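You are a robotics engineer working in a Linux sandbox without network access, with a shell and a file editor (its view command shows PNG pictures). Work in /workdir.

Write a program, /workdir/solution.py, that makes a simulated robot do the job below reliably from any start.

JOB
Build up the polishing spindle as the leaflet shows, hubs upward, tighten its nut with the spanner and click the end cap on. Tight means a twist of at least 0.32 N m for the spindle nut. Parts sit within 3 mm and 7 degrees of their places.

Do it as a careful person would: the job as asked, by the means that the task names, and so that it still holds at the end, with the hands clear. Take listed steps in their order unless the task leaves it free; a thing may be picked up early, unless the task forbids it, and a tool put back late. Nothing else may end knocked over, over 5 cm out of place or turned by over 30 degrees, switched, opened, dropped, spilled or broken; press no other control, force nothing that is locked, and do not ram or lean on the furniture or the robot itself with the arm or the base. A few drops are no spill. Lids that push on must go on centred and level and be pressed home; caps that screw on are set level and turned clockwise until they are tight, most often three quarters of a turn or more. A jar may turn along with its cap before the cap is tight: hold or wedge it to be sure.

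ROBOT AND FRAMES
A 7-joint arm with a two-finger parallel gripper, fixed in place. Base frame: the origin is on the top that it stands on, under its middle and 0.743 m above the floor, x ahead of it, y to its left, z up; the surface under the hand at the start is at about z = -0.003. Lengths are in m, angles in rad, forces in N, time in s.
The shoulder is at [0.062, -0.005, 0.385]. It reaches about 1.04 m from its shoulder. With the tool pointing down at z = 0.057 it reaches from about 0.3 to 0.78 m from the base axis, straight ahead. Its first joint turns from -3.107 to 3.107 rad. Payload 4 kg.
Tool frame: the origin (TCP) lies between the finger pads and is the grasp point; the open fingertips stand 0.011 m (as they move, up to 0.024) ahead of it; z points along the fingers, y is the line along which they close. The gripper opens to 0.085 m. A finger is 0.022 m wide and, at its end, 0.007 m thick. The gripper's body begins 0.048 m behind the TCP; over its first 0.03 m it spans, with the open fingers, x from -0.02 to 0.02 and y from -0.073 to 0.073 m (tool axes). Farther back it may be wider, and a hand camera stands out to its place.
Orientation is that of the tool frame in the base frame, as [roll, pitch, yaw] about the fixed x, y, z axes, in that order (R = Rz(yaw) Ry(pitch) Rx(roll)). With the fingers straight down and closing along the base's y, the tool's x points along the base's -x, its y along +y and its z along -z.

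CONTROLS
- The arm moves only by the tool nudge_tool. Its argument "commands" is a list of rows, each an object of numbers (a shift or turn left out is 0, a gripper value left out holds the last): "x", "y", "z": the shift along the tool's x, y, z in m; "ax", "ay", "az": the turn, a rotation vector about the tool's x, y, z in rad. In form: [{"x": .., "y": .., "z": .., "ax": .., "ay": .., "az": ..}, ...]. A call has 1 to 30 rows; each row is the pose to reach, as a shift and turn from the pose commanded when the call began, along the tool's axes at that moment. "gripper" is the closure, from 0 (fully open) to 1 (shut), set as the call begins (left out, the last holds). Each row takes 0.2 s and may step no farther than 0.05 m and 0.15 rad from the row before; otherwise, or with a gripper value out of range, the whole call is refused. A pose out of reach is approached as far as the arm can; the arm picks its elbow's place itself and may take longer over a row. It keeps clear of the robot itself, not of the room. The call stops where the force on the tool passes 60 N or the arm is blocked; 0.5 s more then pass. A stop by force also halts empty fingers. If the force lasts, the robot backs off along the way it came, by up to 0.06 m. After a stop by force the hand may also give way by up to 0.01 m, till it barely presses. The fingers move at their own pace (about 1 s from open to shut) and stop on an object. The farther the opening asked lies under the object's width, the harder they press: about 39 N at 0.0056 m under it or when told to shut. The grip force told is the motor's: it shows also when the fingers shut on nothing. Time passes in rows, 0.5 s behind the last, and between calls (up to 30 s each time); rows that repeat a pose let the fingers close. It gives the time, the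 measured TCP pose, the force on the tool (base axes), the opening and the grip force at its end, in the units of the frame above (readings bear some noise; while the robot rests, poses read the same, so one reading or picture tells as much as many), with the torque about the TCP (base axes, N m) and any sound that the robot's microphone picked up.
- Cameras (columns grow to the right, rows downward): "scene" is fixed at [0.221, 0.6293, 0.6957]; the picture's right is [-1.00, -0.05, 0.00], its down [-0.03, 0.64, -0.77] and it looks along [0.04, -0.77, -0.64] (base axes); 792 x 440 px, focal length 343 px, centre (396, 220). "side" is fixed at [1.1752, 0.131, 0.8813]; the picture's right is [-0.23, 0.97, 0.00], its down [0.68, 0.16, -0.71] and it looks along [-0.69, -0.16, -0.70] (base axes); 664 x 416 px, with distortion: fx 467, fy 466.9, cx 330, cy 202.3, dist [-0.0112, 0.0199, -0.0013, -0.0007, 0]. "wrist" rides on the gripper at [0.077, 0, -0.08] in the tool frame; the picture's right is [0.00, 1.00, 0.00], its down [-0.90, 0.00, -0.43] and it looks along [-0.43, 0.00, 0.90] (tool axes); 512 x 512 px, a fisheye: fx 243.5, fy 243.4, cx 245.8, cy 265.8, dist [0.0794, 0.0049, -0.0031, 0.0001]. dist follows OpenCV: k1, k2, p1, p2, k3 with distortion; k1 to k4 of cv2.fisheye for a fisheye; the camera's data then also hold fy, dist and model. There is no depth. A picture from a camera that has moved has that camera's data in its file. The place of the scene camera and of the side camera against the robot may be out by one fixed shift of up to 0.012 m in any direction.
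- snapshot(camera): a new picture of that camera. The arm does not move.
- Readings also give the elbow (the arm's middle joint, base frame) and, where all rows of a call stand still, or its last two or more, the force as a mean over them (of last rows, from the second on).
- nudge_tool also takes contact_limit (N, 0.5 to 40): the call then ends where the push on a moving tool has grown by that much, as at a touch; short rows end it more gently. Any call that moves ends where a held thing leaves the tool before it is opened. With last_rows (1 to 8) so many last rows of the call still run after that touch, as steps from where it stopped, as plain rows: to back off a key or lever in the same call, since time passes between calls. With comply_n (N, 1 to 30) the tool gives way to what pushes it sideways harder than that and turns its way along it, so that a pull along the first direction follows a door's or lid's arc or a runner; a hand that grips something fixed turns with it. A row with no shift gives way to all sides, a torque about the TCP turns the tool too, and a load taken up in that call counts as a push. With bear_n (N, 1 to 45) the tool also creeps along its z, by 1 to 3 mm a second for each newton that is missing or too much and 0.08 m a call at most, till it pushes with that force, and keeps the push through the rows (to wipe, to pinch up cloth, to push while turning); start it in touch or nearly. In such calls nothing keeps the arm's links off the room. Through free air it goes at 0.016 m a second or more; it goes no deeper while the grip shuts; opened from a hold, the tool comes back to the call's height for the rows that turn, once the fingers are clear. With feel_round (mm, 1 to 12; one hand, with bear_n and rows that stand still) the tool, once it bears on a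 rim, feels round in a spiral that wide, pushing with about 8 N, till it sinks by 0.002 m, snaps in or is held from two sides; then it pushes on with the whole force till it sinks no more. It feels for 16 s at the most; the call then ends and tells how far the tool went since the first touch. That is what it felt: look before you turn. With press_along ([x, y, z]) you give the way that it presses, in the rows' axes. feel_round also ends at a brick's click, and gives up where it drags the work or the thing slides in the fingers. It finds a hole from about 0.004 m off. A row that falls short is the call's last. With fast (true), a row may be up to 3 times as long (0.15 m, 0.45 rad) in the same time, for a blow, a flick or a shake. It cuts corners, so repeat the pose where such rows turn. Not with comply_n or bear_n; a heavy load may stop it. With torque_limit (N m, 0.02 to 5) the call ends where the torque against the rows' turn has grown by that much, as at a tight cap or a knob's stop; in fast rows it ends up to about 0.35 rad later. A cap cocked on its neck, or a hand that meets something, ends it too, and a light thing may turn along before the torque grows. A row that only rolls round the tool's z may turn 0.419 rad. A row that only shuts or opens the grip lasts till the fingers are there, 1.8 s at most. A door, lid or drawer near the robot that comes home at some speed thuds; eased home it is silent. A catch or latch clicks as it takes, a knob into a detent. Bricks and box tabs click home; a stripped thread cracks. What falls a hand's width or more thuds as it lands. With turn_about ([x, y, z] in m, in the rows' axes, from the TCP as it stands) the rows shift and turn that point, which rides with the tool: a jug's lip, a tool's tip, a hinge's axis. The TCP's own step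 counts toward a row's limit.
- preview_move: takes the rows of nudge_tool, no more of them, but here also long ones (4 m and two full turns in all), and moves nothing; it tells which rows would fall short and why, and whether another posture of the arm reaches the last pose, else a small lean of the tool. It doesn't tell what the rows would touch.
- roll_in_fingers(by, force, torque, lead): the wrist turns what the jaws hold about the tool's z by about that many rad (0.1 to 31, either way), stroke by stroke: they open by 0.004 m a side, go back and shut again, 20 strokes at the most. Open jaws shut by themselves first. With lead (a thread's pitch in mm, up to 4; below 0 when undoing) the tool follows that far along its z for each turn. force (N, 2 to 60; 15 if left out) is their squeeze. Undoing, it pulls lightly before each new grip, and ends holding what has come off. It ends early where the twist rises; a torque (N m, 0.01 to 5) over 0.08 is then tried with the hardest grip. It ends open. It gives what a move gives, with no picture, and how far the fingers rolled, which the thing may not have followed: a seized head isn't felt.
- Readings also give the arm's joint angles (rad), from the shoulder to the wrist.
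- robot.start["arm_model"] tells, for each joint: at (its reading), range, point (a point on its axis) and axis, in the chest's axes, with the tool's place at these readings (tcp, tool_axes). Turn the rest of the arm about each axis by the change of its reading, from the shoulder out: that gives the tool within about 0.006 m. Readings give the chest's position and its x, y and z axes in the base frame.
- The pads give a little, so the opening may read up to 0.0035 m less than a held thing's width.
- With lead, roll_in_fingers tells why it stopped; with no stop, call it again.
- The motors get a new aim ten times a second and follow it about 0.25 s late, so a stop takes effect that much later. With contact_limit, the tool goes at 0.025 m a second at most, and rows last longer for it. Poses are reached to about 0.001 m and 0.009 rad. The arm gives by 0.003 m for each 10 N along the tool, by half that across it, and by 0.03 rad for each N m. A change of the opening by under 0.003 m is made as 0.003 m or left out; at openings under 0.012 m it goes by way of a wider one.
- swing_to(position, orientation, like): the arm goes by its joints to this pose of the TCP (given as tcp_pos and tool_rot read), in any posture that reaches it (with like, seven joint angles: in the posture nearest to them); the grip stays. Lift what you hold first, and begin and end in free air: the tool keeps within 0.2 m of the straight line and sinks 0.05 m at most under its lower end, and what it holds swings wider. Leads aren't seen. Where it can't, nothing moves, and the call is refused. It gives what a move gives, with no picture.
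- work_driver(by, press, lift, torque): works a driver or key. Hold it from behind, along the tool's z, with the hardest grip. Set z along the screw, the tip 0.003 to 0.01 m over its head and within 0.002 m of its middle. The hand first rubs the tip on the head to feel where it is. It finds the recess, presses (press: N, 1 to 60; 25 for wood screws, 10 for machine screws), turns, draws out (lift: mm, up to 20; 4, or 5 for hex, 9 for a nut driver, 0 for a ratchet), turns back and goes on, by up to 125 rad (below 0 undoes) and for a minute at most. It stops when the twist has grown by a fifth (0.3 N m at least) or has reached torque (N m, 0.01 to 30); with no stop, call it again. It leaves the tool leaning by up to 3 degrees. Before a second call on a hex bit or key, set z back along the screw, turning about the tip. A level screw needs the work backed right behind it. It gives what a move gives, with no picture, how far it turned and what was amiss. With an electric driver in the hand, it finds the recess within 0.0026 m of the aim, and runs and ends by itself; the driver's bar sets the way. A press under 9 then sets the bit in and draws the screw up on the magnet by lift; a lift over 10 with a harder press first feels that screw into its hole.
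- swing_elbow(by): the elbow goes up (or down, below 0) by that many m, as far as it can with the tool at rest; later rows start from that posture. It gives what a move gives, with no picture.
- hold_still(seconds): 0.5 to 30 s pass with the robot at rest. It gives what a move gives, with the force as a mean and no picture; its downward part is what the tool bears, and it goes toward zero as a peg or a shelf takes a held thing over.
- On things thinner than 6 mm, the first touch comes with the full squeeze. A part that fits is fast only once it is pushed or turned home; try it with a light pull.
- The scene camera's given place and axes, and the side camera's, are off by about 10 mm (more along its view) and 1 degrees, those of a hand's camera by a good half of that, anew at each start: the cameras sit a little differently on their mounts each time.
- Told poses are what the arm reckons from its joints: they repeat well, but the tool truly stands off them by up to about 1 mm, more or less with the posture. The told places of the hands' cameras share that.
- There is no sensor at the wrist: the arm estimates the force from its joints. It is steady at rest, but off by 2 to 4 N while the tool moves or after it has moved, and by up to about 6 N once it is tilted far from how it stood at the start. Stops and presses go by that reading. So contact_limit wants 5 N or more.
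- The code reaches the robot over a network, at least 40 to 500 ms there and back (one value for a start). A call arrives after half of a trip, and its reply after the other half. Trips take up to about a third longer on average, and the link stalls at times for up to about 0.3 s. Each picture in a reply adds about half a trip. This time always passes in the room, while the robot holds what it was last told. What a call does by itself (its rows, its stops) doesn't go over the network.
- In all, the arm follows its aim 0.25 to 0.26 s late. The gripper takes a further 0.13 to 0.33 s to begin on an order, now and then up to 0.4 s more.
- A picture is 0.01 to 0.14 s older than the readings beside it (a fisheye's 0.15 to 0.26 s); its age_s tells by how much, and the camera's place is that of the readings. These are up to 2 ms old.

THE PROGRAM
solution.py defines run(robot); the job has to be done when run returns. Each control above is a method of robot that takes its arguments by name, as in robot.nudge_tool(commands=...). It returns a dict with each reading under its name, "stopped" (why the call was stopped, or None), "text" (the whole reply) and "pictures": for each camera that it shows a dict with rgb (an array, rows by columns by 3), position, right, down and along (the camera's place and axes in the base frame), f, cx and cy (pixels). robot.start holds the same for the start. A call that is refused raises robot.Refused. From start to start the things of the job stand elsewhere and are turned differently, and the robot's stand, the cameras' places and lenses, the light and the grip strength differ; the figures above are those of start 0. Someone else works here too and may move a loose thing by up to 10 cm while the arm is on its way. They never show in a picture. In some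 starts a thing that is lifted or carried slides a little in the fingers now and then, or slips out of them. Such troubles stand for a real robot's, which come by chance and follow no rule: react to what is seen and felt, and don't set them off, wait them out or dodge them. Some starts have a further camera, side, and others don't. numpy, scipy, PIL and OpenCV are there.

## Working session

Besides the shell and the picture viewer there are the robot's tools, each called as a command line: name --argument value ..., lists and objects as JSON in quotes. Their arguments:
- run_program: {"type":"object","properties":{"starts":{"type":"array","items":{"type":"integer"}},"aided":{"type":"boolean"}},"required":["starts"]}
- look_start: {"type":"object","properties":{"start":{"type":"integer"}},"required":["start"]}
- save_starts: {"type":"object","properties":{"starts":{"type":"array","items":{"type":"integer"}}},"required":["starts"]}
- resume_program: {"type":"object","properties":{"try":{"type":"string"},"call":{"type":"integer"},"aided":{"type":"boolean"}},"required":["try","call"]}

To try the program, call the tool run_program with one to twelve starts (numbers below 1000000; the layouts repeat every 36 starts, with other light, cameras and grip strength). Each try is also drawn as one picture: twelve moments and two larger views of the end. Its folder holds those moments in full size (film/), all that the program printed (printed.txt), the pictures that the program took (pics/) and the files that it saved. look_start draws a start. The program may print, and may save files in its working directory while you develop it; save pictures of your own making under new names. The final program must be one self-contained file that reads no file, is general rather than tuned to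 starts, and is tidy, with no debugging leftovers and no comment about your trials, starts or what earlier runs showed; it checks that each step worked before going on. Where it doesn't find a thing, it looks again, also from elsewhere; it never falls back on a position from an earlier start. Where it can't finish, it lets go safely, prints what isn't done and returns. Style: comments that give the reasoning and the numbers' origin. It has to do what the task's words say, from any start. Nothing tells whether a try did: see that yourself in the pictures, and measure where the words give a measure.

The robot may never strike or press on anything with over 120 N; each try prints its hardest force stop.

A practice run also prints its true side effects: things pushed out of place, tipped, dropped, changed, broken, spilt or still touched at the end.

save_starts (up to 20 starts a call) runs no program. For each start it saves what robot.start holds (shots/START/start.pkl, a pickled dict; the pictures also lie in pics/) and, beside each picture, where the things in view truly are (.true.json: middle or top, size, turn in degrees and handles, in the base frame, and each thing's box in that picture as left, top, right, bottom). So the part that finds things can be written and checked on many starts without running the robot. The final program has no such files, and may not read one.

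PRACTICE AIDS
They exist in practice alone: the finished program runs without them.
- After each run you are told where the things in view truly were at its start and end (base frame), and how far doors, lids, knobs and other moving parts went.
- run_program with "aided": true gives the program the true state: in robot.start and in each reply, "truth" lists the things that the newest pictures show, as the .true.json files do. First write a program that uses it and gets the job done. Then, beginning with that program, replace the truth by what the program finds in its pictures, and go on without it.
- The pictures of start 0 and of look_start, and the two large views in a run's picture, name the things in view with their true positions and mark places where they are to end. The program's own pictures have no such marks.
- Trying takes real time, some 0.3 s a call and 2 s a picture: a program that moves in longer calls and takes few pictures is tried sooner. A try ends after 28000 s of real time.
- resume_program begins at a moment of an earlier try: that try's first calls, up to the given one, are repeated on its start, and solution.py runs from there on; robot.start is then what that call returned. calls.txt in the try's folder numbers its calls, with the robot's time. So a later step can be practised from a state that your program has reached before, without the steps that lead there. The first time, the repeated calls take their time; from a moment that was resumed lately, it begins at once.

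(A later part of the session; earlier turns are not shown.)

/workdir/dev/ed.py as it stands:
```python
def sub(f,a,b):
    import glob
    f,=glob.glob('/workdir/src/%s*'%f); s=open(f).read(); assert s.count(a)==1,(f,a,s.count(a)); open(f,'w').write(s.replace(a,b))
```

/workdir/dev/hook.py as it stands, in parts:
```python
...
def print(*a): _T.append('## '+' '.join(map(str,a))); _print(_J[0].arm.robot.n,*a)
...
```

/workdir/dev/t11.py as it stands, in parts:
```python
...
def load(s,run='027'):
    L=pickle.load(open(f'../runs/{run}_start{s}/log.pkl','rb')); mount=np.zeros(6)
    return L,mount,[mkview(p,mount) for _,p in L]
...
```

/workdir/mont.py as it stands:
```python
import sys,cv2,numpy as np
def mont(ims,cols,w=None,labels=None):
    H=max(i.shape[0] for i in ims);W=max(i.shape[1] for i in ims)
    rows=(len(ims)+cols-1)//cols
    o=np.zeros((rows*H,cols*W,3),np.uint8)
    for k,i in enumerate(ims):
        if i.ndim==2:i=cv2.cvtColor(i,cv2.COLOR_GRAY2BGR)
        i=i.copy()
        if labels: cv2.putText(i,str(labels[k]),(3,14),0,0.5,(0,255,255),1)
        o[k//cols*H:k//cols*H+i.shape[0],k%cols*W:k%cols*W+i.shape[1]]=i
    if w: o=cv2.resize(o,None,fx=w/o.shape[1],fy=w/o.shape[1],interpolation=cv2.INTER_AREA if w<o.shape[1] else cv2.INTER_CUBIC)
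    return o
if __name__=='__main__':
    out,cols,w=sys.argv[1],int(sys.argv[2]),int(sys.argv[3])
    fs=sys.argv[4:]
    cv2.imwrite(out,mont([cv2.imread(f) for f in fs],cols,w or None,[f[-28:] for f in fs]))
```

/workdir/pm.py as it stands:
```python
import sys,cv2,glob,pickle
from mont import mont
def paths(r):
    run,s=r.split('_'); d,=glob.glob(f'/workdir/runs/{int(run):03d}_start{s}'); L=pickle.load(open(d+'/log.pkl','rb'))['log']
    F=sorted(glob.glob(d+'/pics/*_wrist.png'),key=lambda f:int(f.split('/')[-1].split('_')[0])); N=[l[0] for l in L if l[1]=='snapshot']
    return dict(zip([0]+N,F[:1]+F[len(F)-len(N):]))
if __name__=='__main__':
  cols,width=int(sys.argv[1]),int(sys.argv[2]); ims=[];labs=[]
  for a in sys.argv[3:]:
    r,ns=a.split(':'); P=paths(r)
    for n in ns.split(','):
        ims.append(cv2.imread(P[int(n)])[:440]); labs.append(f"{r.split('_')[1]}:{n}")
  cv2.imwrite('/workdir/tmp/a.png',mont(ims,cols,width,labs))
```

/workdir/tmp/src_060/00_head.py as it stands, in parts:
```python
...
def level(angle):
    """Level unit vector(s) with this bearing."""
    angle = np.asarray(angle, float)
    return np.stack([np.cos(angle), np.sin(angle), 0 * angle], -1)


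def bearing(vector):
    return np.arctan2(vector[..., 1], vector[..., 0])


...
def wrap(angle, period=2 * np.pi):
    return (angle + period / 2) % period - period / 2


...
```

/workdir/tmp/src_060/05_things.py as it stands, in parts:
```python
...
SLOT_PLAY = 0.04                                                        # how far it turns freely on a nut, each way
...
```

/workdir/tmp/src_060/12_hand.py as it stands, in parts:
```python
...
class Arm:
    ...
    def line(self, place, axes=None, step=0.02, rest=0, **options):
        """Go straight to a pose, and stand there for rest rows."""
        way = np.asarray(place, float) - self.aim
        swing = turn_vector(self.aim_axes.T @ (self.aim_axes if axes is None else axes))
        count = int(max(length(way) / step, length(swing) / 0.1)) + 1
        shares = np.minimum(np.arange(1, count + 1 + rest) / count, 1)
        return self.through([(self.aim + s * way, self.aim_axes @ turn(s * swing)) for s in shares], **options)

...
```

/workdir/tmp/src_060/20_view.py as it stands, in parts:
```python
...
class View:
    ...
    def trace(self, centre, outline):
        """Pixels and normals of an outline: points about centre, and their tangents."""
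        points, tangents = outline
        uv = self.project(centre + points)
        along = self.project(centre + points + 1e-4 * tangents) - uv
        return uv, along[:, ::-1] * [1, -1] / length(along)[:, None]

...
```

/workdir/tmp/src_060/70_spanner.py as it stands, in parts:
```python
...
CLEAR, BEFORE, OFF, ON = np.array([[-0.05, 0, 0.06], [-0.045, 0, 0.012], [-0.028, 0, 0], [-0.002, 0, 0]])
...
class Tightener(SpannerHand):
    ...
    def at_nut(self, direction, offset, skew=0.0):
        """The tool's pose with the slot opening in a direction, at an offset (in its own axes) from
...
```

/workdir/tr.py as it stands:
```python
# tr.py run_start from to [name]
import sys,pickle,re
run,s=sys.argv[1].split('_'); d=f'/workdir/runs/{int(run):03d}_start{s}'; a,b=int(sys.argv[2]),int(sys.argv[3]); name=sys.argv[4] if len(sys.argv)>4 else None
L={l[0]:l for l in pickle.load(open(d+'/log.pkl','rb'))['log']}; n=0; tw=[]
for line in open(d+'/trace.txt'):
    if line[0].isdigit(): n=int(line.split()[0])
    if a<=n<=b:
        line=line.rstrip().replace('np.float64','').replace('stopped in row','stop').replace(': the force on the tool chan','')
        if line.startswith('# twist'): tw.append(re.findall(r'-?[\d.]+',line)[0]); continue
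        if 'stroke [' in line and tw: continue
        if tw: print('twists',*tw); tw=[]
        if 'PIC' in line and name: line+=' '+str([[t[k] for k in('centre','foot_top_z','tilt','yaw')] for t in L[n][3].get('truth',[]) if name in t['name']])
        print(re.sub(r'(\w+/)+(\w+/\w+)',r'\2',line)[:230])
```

```bash
cd /workdir && python tr.py 61_242 400 650 | grep -v "swing_toward.*[0-9] *$" | cut -c1-170
```

```text
400 PIC look/picture
# find_spanner Spanner(middle=array([0.0157, 0.2504, 0.0134]), way=(1.7453292519943295), score=(0.3635970388380807))
401 905 take/jaws [114.6 293.7 181.8] F[-2 3 1] o36.3
409 PIC check_place/picture
410 921 tighten/take [16.3 247.7 49.5] F[0 1 3] o36.3
411 923 tighten/take [16.4 247.7 32.3] F[1 2 2] o36.3
412 925 take/jaws [16.2 248.0 32.2] F[-0 2 2] o18.4
413 926 tighten/take [16.7 247.6 52.6] F[1 2 -0] o18.4
414 930 tighten/take [177.0 248.1 52.8] F[-1 1 0] o18.4
415 933 tighten/take [176.5 247.4 192.6] F[-1 1 -0] o18.4
416 934 swing/swing_toward [220.8 250.1 231.0] F[-1 2 2] o0.0 the held thing left the tool; the commanded p heard: thud
## Trying to tighten the nut: it slipped out of the fingers.
417 936 look/jaws [218.8 250.6 230.4] F[1 1 2] o85.1
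421 PIC look/picture
425 PIC look/picture
# see_nut 52.5 0
429 PIC look/picture
# find_spanner Spanner(middle=array([0.2308, 0.2483, 0.0044]), way=(1.2173671532660448), score=(0.36660541458362317))
430 958 take/jaws [273.0 221.6 203.2] F[-1 2 2] o35.7
434 PIC check_place/picture
435 965 tighten/take [228.8 243.8 42.6] F[-1 2 2] o35.7
436 967 tighten/take [228.8 244.2 25.1] F[-0 2 2] o35.7
437 969 take/jaws [229.1 244.1 25.3] F[0 1 2] o17.9
438 970 tighten/take [228.7 243.7 45.4] F[0 2 -0] o17.9
439 971 tighten/take [228.7 243.8 45.2] F[0 2 -1] o17.9
440 973 tighten/take [229.2 244.4 137.5] F[-2 1 -0] o0.0 stop 8: the held thing left the too
## Trying to tighten the nut: it slipped out of the fingers.
441 975 look/jaws [229.2 244.5 137.5] F[0 1 1] o85.1
447 PIC look/picture
450 PIC look/picture
# see_nut 51.6 0
# OTHER POSTURE [1.23 0.51 -0.05 1.89 -0.72 0.04 -1.26] [1.244, 0.513, -0.023, 1.89, -0.887, 0.051, -1.098]
459 PIC look/picture
# find_spanner Spanner(middle=array([0.2317, 0.2498, 0.0044]), way=(1.2260937995260166), score=(0.316304997077222))
460 1017 take/jaws [190.8 290.2 202.8] F[0 2 3] o35.7
464 PIC check_place/picture
465 1024 tighten/take [230.6 246.2 43.0] F[1 3 1] o35.7
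466 1026 tighten/take [230.8 246.9 24.7] F[-0 2 3] o35.7
467 1027 take/jaws [230.7 247.0 25.2] F[0 3 4] o17.9
468 1028 tighten/take [230.8 246.5 45.7] F[-0 2 1] o17.9
469 1030 tighten/take [250.9 281.2 45.2] F[-0 2 0] o17.9
470 1033 tighten/take [251.3 281.5 185.3] F[-0 2 -2] o17.9
479 PIC follow_slot/picture
# follow_slot slot[-94.0 -4.0 -4.7] side 1 pitch -0.1 yaw 125.1
480 1053 stroke/face_nut [504.2 238.6 267.1] F[-1 3 -1] o17.9
482 PIC follow_slot/picture
# follow_slot slot[-94.0 -4.0 -4.4] side 1 pitch 0.1 yaw 125.7
# see_nut 49.2 0
# face_nut 49.2 0 [-0.3 0.1 234.0] pull 0.7
483 1056 stroke/engage [516.4 272.7 255.2] F[-0 2 -2] o17.9
484 1063 stroke/engage [471.1 257.6 254.7] F[-2 3 -2] o17.9
485 1067 stroke/engage [468.7 263.1 254.8] F[-2 2 0] o17.9
twists -0.13 -0.09 -0.09 0.16 0.16 0.41 0.41 0.25 0.25 -0.0 -0.0 0.29 0.29 0.34 0.34 0.34 0.34 0.25 0.25 0.35 0.35 0.35 0.35 0.51 0.51 0.5 0.5 0.21 0.21 0.54 0.54 0.42 0.
## Trying to tighten the nut: it slipped out of the fingers.
511 1101 look/jaws [421.5 244.2 254.1] F[-2 -1 2] o85.1
514 PIC look/picture
517 PIC look/picture
# see_nut 30.5 0
525 PIC look/picture
# find_spanner Spanner(middle=array([0.4877, 0.3505, 0.0044]), way=(4.481132854495441), score=(0.24878428861369378))
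526 1128 slide/jaws [364.4 227.1 203.3] F[-0 0 1] o36.1
531 PIC check_place/picture
532 1140 bring_into_reach/slide [499.3 399.8 53.6] F[0 2 3] o36.1
533 1143 bring_into_reach/slide [498.9 399.3 22.9] F[-1 2 2] o36.1
534 1144 slide/jaws [498.9 399.3 22.9] F[-1 2 2] o20.5
535 1148 slide/shift [541.8 357.1 25.2] F[-1 1 1] o20.5
536 1149 slide/jaws [541.7 357.4 25.1] F[-1 2 3] o36.1
537 1150 slide/shift [541.7 357.0 84.9] F[-2 2 1] o36.1
538 1152 look/jaws [541.7 356.9 84.8] F[-2 2 1] o84.9
542 PIC look/picture
# find_spanner Spanner(middle=array([0.5287, 0.3095, 0.0044]), way=(4.472406208235469), score=(0.5076059720133621))
543 1162 take/jaws [478.9 277.2 293.5] F[-1 1 2] o36.3
548 PIC check_place/picture
549 1172 tighten/take [523.1 288.7 42.9] F[-2 -1 1] o36.3
550 1174 tighten/take [523.1 288.8 24.8] F[-1 -0 1] o36.3
551 1176 take/jaws [522.9 288.8 25.3] F[-2 -1 3] o17.7
552 1177 tighten/take [523.0 289.2 45.3] F[-3 0 0] o17.7
553 1178 tighten/take [522.7 289.0 45.0] F[-2 -0 -0] o17.7
554 1181 tighten/take [523.4 289.2 184.8] F[-1 0 -1] o17.7
557 PIC follow_slot/picture
# follow_slot slot[-119.3 -4.1 -4.1] side 1 pitch 0.2 yaw 104.1
558 1187 stroke/face_nut [465.7 187.0 266.1] F[-2 1 -0] o17.7
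560 PIC follow_slot/picture
# follow_slot slot[-118.1 -4.0 -2.3] side 1 pitch -0.2 yaw 104.4
# see_nut 25.3 0
# face_nut 25.3 0 [-0.5 0.2 234.0] pull 0.25
561 1191 stroke/engage [489.6 213.8 252.2] F[-1 1 -1] o17.7
562 1198 stroke/engage [438.1 213.4 253.7] F[5 -1 -1] o17.9
563 1200 stroke/engage [439.8 217.5 252.7] F[-0 -1 -1] o17.9 stop 6g
564 1201 tighten/stroke [441.2 211.9 253.9] F[2 21 -2] o17.7
565 1204 tighten/stroke [452.4 180.5 313.0] F[-1 3 1] o17.7
568 PIC follow_slot/picture
# follow_slot slot[-114.6 -3.9 -10.4] side 1 pitch 0.0 yaw 101.4
569 1209 stroke/face_nut [451.5 184.2 272.7] F[-2 -1 3] o17.7
571 PIC follow_slot/picture
## Trying to tighten the nut: the spanner has shifted in the fingers.
572 1212 swing/swing_toward [389.0 191.8 274.3] F[-3 2 2] o0.0 the held thing left the tool; the commanded p heard: thud
## Trying to tighten the nut: it slipped out of the fingers.
573 1214 look/jaws [389.1 191.8 274.5] F[-3 1 2] o85.1
579 PIC look/picture
582 PIC look/picture
# see_nut 29.2 0
585 PIC look/picture
# find_spanner Spanner(middle=array([0.4081, 0.2347, 0.0044]), way=(3.817907738737596), score=(0.3805634496463488))
586 1238 take/jaws [330.2 201.4 293.4] F[-0 0 2] o35.7
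590 PIC check_place/picture
591 1246 tighten/take [401.7 229.6 43.2] F[-2 -0 1] o35.7
592 1248 tighten/take [401.9 229.5 24.6] F[-0 -0 3] o35.7
593 1249 take/jaws [402.1 229.4 25.1] F[0 -1 4] o17.9
594 1250 tighten/take [402.0 229.1 45.3] F[-1 1 -1] o17.9
595 1252 tighten/take [422.2 194.8 45.3] F[-0 -1 0] o17.9
596 1255 tighten/take [421.2 194.7 186.0] F[-1 1 -1] o17.9
601 PIC follow_slot/picture
# follow_slot slot[-105.3 -4.0 -3.8] side 1 pitch 0.1 yaw 162.2
602 1268 stroke/face_nut [559.1 316.7 266.3] F[-2 2 0] o17.9
604 PIC follow_slot/picture
# follow_slot slot[-105.4 -4.0 -4.3] side 1 pitch 0.1 yaw 163.6
# see_nut 28.9 0
# face_nut 28.9 0 [0.0 0.1 234.0] pull 0.7
605 1272 stroke/engage [548.0 359.1 254.5] F[-1 2 -0] o17.9
606 1278 stroke/engage [522.0 314.0 253.6] F[-1 3 -2] o17.9
607 1282 stroke/engage [516.4 317.6 254.0] F[-1 1 -2] o17.9
twists 0.13 0.29 0.29 0.87 0.87 1.46 1.46
611 1287 stroke/come_off [516.6 318.1 254.2] F[-0 4 -0] o17.9
612 1290 stroke/come_off [542.4 318.3 254.6] F[-1 3 -0] o17.9
613 1293 tighten/stroke [564.6 318.3 314.0] F[-1 3 -0] o17.9
# persist ('tighten the nut', True, 613)
615 PIC follow_slot/picture
# follow_slot slot[-105.6 -4.0 -6.7] side 1 pitch -0.0 yaw 164.0
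624 1318 put_away/lay_down [174.0 259.2 61.4] F[0 0 -0] o17.9
625 1325 put_away/lay_down [29.3 259.4 61.2] F[0 2 0] o17.9
626 1326 put_away/lay_down [14.8 259.8 60.7] F[-0 0 1] o17.9
627 1329 put_away/lay_down [14.6 259.7 37.5] F[0 1 3] o17.9
628 1330 lay_down/jaws [14.6 259.6 37.5] F[-0 0 2] o35.7
629 1331 lay_down/shift [14.8 259.3 57.3] F[1 1 3] o35.7
630 1332 lay_down/shift [12.6 270.9 95.7] F[-1 1 2] o35.7
631 1334 look/jaws [12.6 271.0 95.2] F[-1 1 2] o85.1
640 PIC look/picture
# find_spanner Spanner(middle=array([0.0142, 0.2513, 0.0134]), way=(1.7409659288643438), score=(0.3863769185438343))
# persist ('put the spanner back', True, 640)
# persist ("put the spanner's rest back", True, 640)
641 1355 approach/jaws [113.0 298.2 182.2] F[-0 4 2] o32.4
645 PIC pick/picture
646 1363 pick/close_on [312.0 306.3 40.7] F[-0 2 2] o32.4
647 1364 pick/close_on [312.4 306.5 34.6] F[-2 0 2] o32.4
648 1366 pick/close_on [312.7 307.0 22.2] F[-2 0 2] o32.4 stop 9g
649 1367 pick/close_on [311.9 305.9 23.3] F[-1 2 2] o32.4
650 1369 close_on/jaws [312.1 306.2 23.5] F[-1 2 2] o22.1
```

```bash
cd /workdir && grep -n SLOT_PLAY src/05_things.py; cat src/12_hand.py | sed -n 30,138p; python - <<'E'
import glob,re
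tot=0
for f in sorted(glob.glob('runs/0[4-6]*/trace.txt')):
    L=open(f).read().split('\n')
    tot+=sum(l.startswith('# face_nut') for l in L)
    for i,l in enumerate(L[:-2]):
        if 'stroke/engage' in l and re.search(r'tighten/stroke \[',L[i+1]):
            print(f[5:17],l[:130].replace('tighten/',''),'|',L[i+1][:80])
print(tot)
E
```

```text
44:SLOT_PLAY = 0.04                                                        # how far it turns freely on a nut, each way


class Arm:
    """The robot's controls, with poses in the base frame."""

    def __init__(self, robot):
        self.robot = robot
        self.kin = Kinematics(robot.start)
        self.reply = robot.start
        self.snapped = False       # whether a catch has been heard to take
        self.bumps = 0             # how many swings something has stopped
        self.aim, self.aim_axes = self.place, self.axes

    @property
    def place(self):
        return np.array(self.reply["tcp_pos"])

    @property
    def axes(self):
        return Rotation.from_euler("xyz", self.reply["tool_rot"]).as_matrix()

    @property
    def joints(self):
        return np.array(self.reply["joint angles"])

    @property
    def opening(self):
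        return self.reply["opening"]

    @property
    def force(self):
        return np.array(self.reply.get("mean force", self.reply["wrist_force"]))

    def call(self, control, **arguments):
        """A control after which the tool's aim is simply where it stands."""
        self.reply = getattr(self.robot, control)(**arguments)
        self.aim, self.aim_axes = self.place, self.axes
        self.snapped |= "heard: snap" in self.reply["text"]
        if "left the tool" in (self.reply["stopped"] or ""):
            raise Slipped("it slipped out of the fingers")
        return self.reply

    def through(self, poses, **options):
        """Run one row for each pose; tells whether it got to the end."""
        for first in range(0, len(poses), 30):
            batch = poses[first:first + 30]
            rows = [dict(zip(("x", "y", "z", "ax", "ay", "az"),
                             np.r_[(p - self.aim) @ self.aim_axes, turn_vector(self.aim_axes.T @ R)].tolist()))
                    for p, R in batch]
            reply = self.call("nudge_tool", commands=rows, **options)
            if reply["stopped"] or "out of reach" in reply["text"]:
                return False
            if "comply_n" not in options and "bear_n" not in options:
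                self.aim, self.aim_axes = batch[-1]
        return True

    def line(self, place, axes=None, step=0.02, rest=0, **options):
        """Go straight to a pose, and stand there for rest rows."""
        way = np.asarray(place, float) - self.aim
        swing = turn_vector(self.aim_axes.T @ (self.aim_axes if axes is None else axes))
        count = int(max(length(way) / step, length(swing) / 0.1)) + 1
        shares = np.minimum(np.arange(1, count + 1 + rest) / count, 1)
        return self.through([(self.aim + s * way, self.aim_axes @ turn(s * swing)) for s in shares], **options)

    def shift(self, way, **options):
        return self.line(self.aim + way, **options)

    def jaws(self, opening):
        self.line(self.aim, gripper=float(np.clip(1 - opening / OPEN, 0, 1)))

    def rest(self):
        self.call("hold_still", seconds=0.5)

    def swing_toward(self, q):
        """Swing as much of the straight way through joint space as swing_to takes; gives that share."""
        start = self.joints
        span = np.abs(q - start).max()
        for share in [1] + [share for share in (0.7, 0.5, 0.35, 0.25, 0.17, 0.1) if share * span > 0.2]:
            way = np.linspace(start, start + share * (q - start), 9)
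            tcp, tool, _, _ = self.kin.forward(way)
            # It keeps the tool near the straight line and hardly lets it sink, or takes a way of its own.
            # It also evens out the tool's tilt between the ends; 0.05 rad of that moves the wrist by 15 mm.
            even = tool[0, 2] + tool[-1, 2]
            if (length(tcp - np.linspace(tcp[0], tcp[-1], 9)).max() < 0.15
                    and tcp[:, 2].min() > min(tcp[0, 2], tcp[-1, 2]) - 0.04
                    and length(tool[4, 2] - even / length(even)) < 0.05):
                try:
                    self.call("swing_to", position=tcp[-1].tolist(), like=way[-1].tolist(),
                              orientation=Rotation.from_matrix(tool[-1]).as_euler("xyz").tolist())
                    return share
                except self.robot.Refused:
                    continue
        # Close to the stand it refuses all swings, but takes rows.
        share = 0.4 / max(span, 0.4)
        return share * self.through(list(zip(*self.kin.forward(np.linspace(start, start + share * (q - start), 16))[:2])))

    def swing(self, q):
        if self.bumps > 3:
            raise Trouble("the arm keeps meeting things that were not seen")
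        for _ in range(20):
            share = self.swing_toward(q)
            self.bumps += bool(self.reply["stopped"])
            if self.reply["stopped"] or not share:
                break
            if share == 1:
                return
        raise Trouble("the arm did not get there")


042_start127 483 1048 stroke/engage [507.6 -156.4 242.3] F[6 -3 -2] o18.5 stopped in row 30: the force on the tool chan  | 484 1049 tighten/stroke [505.2 -171.7 241.7] F[3 -1 -2] o18.2  
042_start127 494 1068 stroke/engage [510.0 -153.8 245.4] F[3 -1 -2] o18.5 stopped in row 7: the force on the tool chang  | 495 1070 tighten/stroke [507.9 -174.7 245.4] F[2 -0 -3] o18.2  
042_start127 505 1090 stroke/engage [511.3 -151.6 247.6] F[4 -2 -4] o18.5 stopped in row 12: the force on the tool chan  | 506 1092 tighten/stroke [509.7 -174.1 245.8] F[1 -1 -2] o18.5  
047_start114 379 882 stroke/engage [481.8 100.0 249.3] F[-5 19 -1] o18.9   | 380 884 tighten/stroke [475.0 111.6 247.9] F[0 -0 -3] o18.3  
047_start114 442 974 stroke/engage [480.3 99.5 247.6] F[-6 17 -2] o18.9   | 443 976 tighten/stroke [474.4 111.7 247.3] F[1 -2 -3] o18.3  
047_start169 399 1008 stroke/engage [508.1 -122.7 252.0] F[10 -16 -1] o18.3   | 400 1010 tighten/stroke [518.5 -132.4 249.2] F[1 0 -2] o18.3  
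051_start238 448 986 stroke/engage [398.7 330.4 249.3] F[6 0 -4] o18.3 stopped in row 6: the force on the tool chang  | 449 988 tighten/stroke [418.5 328.8 248.9] F[1 0 -2] o18.3  
061_start242 563 1200 stroke/engage [439.8 217.5 252.7] F[-0 -1 -1] o17.9 stopped in row 6: the force on the tool chang  | 564 1201 tighten/stroke [441.2 211.9 253.9] F[2 21 -2] o17.7  
94
```

```bash
cd /workdir && python pm.py 4 1600 61_242:557 61_242:560 61_242:568 61_242:571; python - <<'E'
import pickle
D=pickle.load(open('/workdir/runs/061_start242/log.pkl','rb'))
for n,name,st,r,k in D['log']:
    if n in (563,564,565): print(n,r['text'][:700],len(k['commands']),k['commands'][-1],'\n')
E
```

```text
563 t: 1199.7
tcp_pos: [0.4398, 0.2175, 0.2527]
tool_rot: [3.129, -0.5, 1.726]
wrist_force: [-0.3, -1.1, -1.0]
ft_torque: [-0.23, -0.6, 0.06]
opening: 0.0179
grip_force: 24.7
joint angles: [0.178, 0.48, 0.007, 1.929, 2.44, -0.843, -1.086]
elbow: [0.252, 0.0289, 0.7579]
joints allow a turn about the tool's z of: [2.094, -4.712]
chest position: [0.0002, -0.0002, 0.3849]
chest axes: [[1.0, 0.0, 0.0], [0.0, 1.0, 0.0], [0.0, 0.0, 1.0]]
stopped in row 6: the force on the tool changed by as much as was asked; the commanded pose now lies on the row's line, as far along as the tool got 13 {'x': 0.006295109122228005, 'y': 0.0014324622167002244, 'z': 0.0034390337873115174, 'ax': 0.012348833261132315, 'ay': 2.2635223165047517e-18, 'az': -0.022604387661977046} 

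564 t: 1201.2
tcp_pos: [0.4412, 0.2119, 0.2539]
tool_rot: [-3.136, -0.522, 1.745]
wrist_force: [2.2, 20.8, -1.9]
ft_torque: [0.11, -0.48, 0.05]
opening: 0.0177
grip_force: 24.8
joint angles: [0.15, 0.499, 0.009, 1.899, 2.445, -0.899, -1.052]
elbow: [0.26, 0.0249, 0.7541]
joints allow a turn about the tool's z of: [2.269, -4.538]
chest position: [0.0002, -0.0001, 0.3849]
chest axes: [[1.0, 0.0, -0.0001], [0.0, 1.0, -0.0001], [0.0001, 0.0001, 1.0]] 4 {'x': -0.017213632028002003, 'y': 0.001366177189244915, 'z': -0.009363116059400498, 'ax': 0.02153844516120239, 'ay': 0.00010310758029867204, 'az': -0.01637561408908244} 

565 t: 1204.5
tcp_pos: [0.4524, 0.1805, 0.313]
tool_rot: [-3.128, -0.501, 1.726]
wrist_force: [-0.9, 2.7, 1.2]
ft_torque: [-0.48, -0.36, -0.12]
opening: 0.0177
grip_force: 24.9
joint angles: [0.133, 0.41, 0.072, 1.794, 2.539, -1.087, -1.15]
elbow: [0.2268, 0.0172, 0.7711]
joints allow a turn about the tool's z of: [2.094, -4.712]
chest position: [0.0002, -0.0002, 0.3849]
chest axes: [[1.0, 0.0, 0.0], [0.0, 1.0, 0.0], [0.0, 0.0, 1.0]] 13 {'x': 0.010143617328471327, 'y': 0.005807780470166374, 'z': -0.06282815223690637, 'ax': 5.57228071497681e-18, 'ay': 0.0, 'az': 3.0441508287003686e-18} 
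```

View /workdir/tmp/a.png

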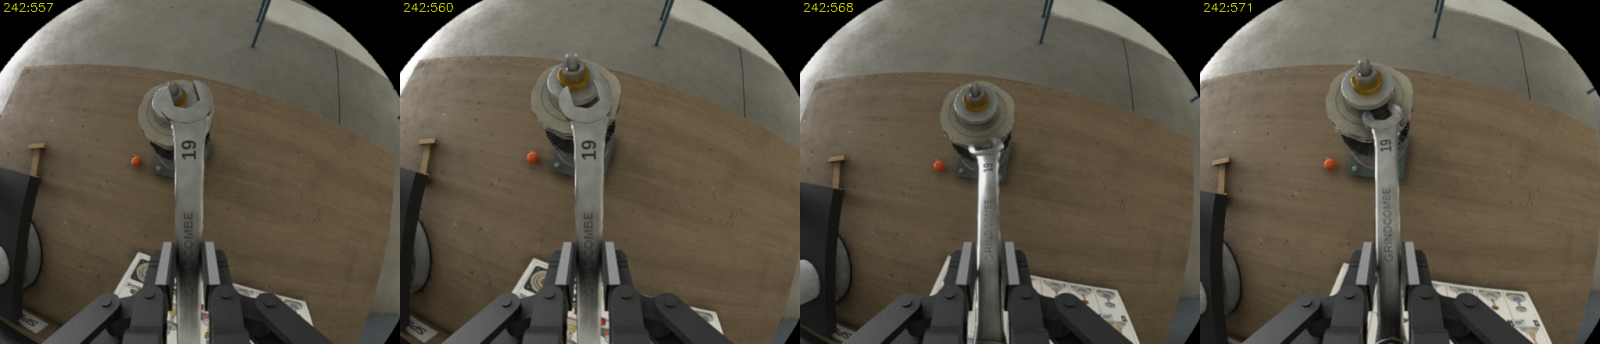

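```bash
cd /workdir && python - <<'E'
import sys; sys.path.insert(0,'dev')
from ed import sub
sub('70','''    def come_off(self):
        """Jaws under a twist cling to the nut, so they are first eased back into their play."""
        arm, aim = self.arm, self.at_nut(self.corner, ON)[0]
        standing = self.corner + wrap(bearing(arm.place - self.nut_top) - bearing(aim - self.nut_top))
        for ease in (1.1, 1.6, 0.6, 2, 1.1):
            self.corner = standing + ease * SLOT_PLAY
            arm.line(*self.at_nut(self.corner, ON), rest=1)
            if arm.line(*self.at_nut(self.corner, OFF), step=0.004, contact_limit=10):
                break
''','''    def draws_off(self):
        return self.arm.line(*self.at_nut(self.corner, OFF), step=0.004, contact_limit=10)

    def come_off(self, eases):
        """Jaws under a twist cling to the nut, so they are first turned by one of these shares of their play."""
        arm = self.arm
        depth = [min((arm.place + arm.axes @ self.slot - self.nut_top) @ level(self.corner), ON[0]), 0, 0]
        aim = self.at_nut(self.corner, depth)[0]
        standing = self.corner + wrap(bearing(arm.place - self.nut_top) - bearing(aim - self.nut_top))
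        for ease in eases:
            self.corner = standing + ease * SLOT_PLAY
            arm.line(*self.at_nut(self.corner, depth), rest=1)
            if self.draws_off():
                break
''')
sub('70','''            self.come_off()
        else:
            self.misses += 1
            arm.line(*self.at_nut(self.corner, OFF), step=0.005)
''','''            self.come_off([1.1, 1.6, 0.6, 2, 1.1])
        else:
            self.misses += 1
            if not self.draws_off():
                self.come_off([1, -1, 0, 2, -2, 0.5, -0.5])
''')
E
cat runs/052_start242/printed.txt; ls runs/052_start242; head -3 runs/052_start242/calls.txt; grep -iE "force|stop" runs/052_start242/calls.txt | head; python tr.py 61_255 250 275 | grep -v "swing_toward.*[0-9] *$" | cut -c1-150
```

```text
Trying to put on the flange (step 7): it slipped out of the fingers.
Trying to put on the mop wheel (step 12): it slipped out of the fingers.
The spindle is built up.
calls.txt
film
film.png
pics
printed.txt
solution.py
1 2.8 s swing_to
2 4.0 s hold_still
3 4.2 s snapshot
251 PIC pick/picture
252 583 pick/close_on [273.6 -23.9 36.6] F[2 1 2] o34.8
253 584 pick/close_on [272.0 -30.4 34.3] F[1 1 3] o34.8
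254 587 pick/close_on [272.5 -30.0 21.8] F[2 0 3] o34.8 stop 8g
255 588 pick/close_on [272.4 -29.9 23.0] F[1 0 1] o34.8
256 590 close_on/jaws [272.4 -30.0 23.0] F[1 0 1] o13.6
257 591 close_on/jaws [272.4 -30.0 23.0] F[1 0 1] o34.8
258 593 pick/close_on [276.4 -6.1 71.0] F[2 1 -0] o34.8
260 PIC close_on/picture
## Trying to put on the spacer (step 10): the fingers did not get hold of the spacer.
261 597 look/jaws [276.2 -6.9 70.8] F[3 1 0] o85.3
268 PIC look/picture
269 616 approach/jaws [295.0 -140.0 204.5] F[2 2 -1] o34.8
```

```bash
cd /workdir && python - <<'E'
L=[l.split() for l in open('runs/052_start242/calls.txt')]
t0=0;out=[];k=0
for l in L:
    n,t,c=int(l[0]),float(l[1]),l[3]
    if c=='snapshot': k+=1; out.append(f'\n[{n} P{k}]')
    elif c=='nudge_tool': out.append('%.1f'%(t-t0))
    elif c=='swing_to': out.append('s')
    elif c!='hold_still': out.append(c)
    t0=t
print(' '.join(out))
E
python pm.py 3 1200 61_255:251 61_255:260 61_255:268
```

```text
s 
[3 P1] s 
[6 P2] s s 
[10 P3] s 
[13 P4] s s s 
[18 P5] s 
[21 P6] s 
[24 P7] s s s s s s s 
[33 P8] s s s 
[38 P9] s s s s s s 
[46 P10] 16.5 s 0.9 3.6 1.5 16.5 s s 
[56 P11] 3.5 s s 
[61 P12] 2.0 1.1 2.4 0.9 2.1 1.5 s s 0.9 
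[72 P13] 1.3 10.2 1.3 1.5 1.5 s 
[80 P14] 1.8 1.1 2.7 0.9 2.0 1.4 s s 0.9 
[91 P15] 1.3 9.6 1.3 1.5 1.4 s s s s s s 
[104 P16] 1.8 1.1 2.5 0.9 2.0 1.3 s s s 1.0 
[116 P17] 1.3 9.1 1.5 1.4 1.4 s s s 
[126 P18] 1.8 1.1 2.7 0.9 1.5 1.3 s s 0.9 
[137 P19] 1.3 8.2 1.3 1.3 1.7 s s 
[146 P20] 1.8 1.1 2.4 1.0 2.0 1.3 s s 0.9 
[157 P21] 1.3 7.8 1.3 1.5 1.7 s s s s s s 
[170 P22] 1.8 1.1 2.6 0.9 1.5 1.3 s 1.5 s s s s 
[184 P23] 2.4 s s s s s 
[192 P24] 1.8 1.1 2.6 0.9 1.5 1.3 s s 0.9 
[203 P25] 1.4 7.1 1.3 1.3 1.5 s s s s s s 
[216 P26] 1.9 1.1 2.3 0.9 1.5 1.3 s s 0.9 
[227 P27] 1.3 6.9 1.7 1.6 1.9 s s s s s 
[239 P28] 1.8 1.1 2.5 0.9 1.5 1.4 s s 0.9 
[250 P29] 1.3 5.6 1.7 1.3 1.6 s s 
[259 P30] 1.9 1.1 2.4 1.0 2.0 1.3 s s 0.9 
[270 P31] 1.3 5.4 1.5 1.5 1.7 s 
[278 P32] 1.8 1.1 2.5 1.0 1.5 1.3 s s s 0.9 
[290 P33] 1.3 4.6 1.5 1.4 1.3 s s s 
[300 P34] 1.8 1.1 2.3 0.9 2.0 1.4 1.6 s s s s s s 
[315 P35] 2.7 s s 
[320 P36] 1.9 1.1 2.2 1.0 1.5 1.3 s s s 1.0 
[332 P37] 1.3 4.2 1.5 1.5 1.5 s 
[340 P38] 1.8 1.1 2.6 0.9 1.3 1.3 s s 0.9 
[351 P39] 1.3 3.2 1.3 1.5 1.6 s s s s s 
[363 P40] 1.9 1.1 2.2 0.9 1.3 1.3 s s s 0.9 
[375 P41] 1.3 2.6 1.5 1.5 1.2 s s s 
[385 P42] 1.9 1.2 2.2 0.9 1.5 1.3 s s 0.9 
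[396 P43] 1.3 2.0 roll_in_fingers roll_in_fingers roll_in_fingers 1.1 1.5 
[405 P44] 2.0 s s 
[410 P45] s s s s s s 
[418 P46] s 
[421 P47] 3.4 s s s s s s 
[430 P48] 1.5 1.9 1.5 1.2 3.6 3.1 s s s 
[441 P49] 2.0 
[444 P50] 2.2 6.8 3.6 1.3 1.3 1.3 1.4 1.3 1.3 1.3 1.3 1.3 1.3 1.3 1.4 1.3 1.3 1.3 1.3 1.3 1.3 1.3 1.4 1.3 1.3 1.1 2.1 3.3 
[474 P51] s s s s s s s 3.1 6.7 1.4 2.5 1.5 0.9 1.3 1.7 s s s s s s 
[497 P52] 3.4 s s 
[502 P53] 2.0 1.1 2.4 0.9 1.3 1.3 s s s s s 0.9 
[516 P54] 1.3 1.8 1.3 1.4 1.5 s 0.9 4.0 1.9 1.9 1.9 1.9 1.5 2.1 s 
[533 P55]
```

View /workdir/tmp/a.png

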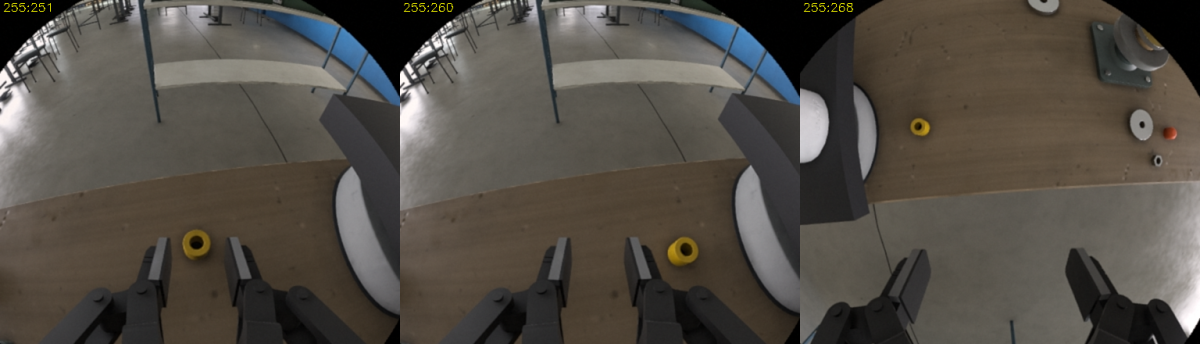

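```bash
cd /workdir && python - <<'E'
import glob,re
for f in sorted(glob.glob('runs/0[56]1*/trace.txt')):
    L=[l for l in open(f) if 'press_cap/shift' in l]
    print(f[5:17],' '.join('%s:%s%s'%(re.search(r'(\S+)\] F',l)[1],re.search(r'(\S+)\] o',l)[1],'*' if 'snap' in l else '') for l in L))
E
```

```text
051_start227 278.6:1 278.4:5 278.3:10 277.9:14 277.3:18*
051_start228 274.2:1 274.1:7 273.9:14 272.8:19*
051_start229 281.5:1 281.4:6 281.2:11 281.0:15 280.4:19*
051_start230 279.1:2 279.0:7 278.9:11 278.8:16 278.8:20 277.8:24*
051_start231 276.9:2 276.8:7 276.7:12 276.6:17 276.2:22 275.4:24*
051_start233 278.8:3 278.7:8 278.6:13 278.4:18 277.6:22*
051_start234 278.9:-1 278.7:4 278.6:9 278.4:14 277.3:17*
051_start235 278.2:-1 278.1:4 278.0:9 277.8:14 277.5:19 276.8:22*
051_start236 280.4:0 280.2:6 280.1:12 280.0:18 279.5:22 278.7:28*
051_start237 277.0:1 276.9:6 276.7:10 275.6:13*
051_start238 280.2:2 280.0:8 279.9:13 279.7:19 279.0:22*
051_start268 281.5:2 281.4:7 281.3:13 281.2:18 281.0:22 280.1:27*
061_start242 281.4:2 281.3:7 281.2:12 281.1:17 279.9:21*
061_start245 277.1:2 276.9:6 276.7:11 276.0:14*
061_start246 276.1:-2 276.0:2 275.8:7 274.7:11*
061_start251 279.0:3 278.9:8 278.8:12 278.6:17 277.6:20*
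061_start252 279.7:-2 279.5:4 279.3:10 278.5:15*
061_start253 279.4:3 279.3:8 279.2:13 277.9:16*
061_start254 275.1:3 275.0:9 274.8:15 274.7:20 273.7:24*
061_start255 282.2:1 282.1:6 282.0:11 281.7:16 281.5:21 280.6:24*
061_start256 279.1:2 279.0:7 278.9:12 278.7:18 277.8:22*
061_start257 272.9:2 272.8:8 272.5:14 271.8:18*
061_start258 278.6:2 278.4:8 278.3:13 278.2:18 277.2:22*
061_start259 275.4:0 275.3:6 275.2:12 275.0:17 274.7:23 274.0:28*
```

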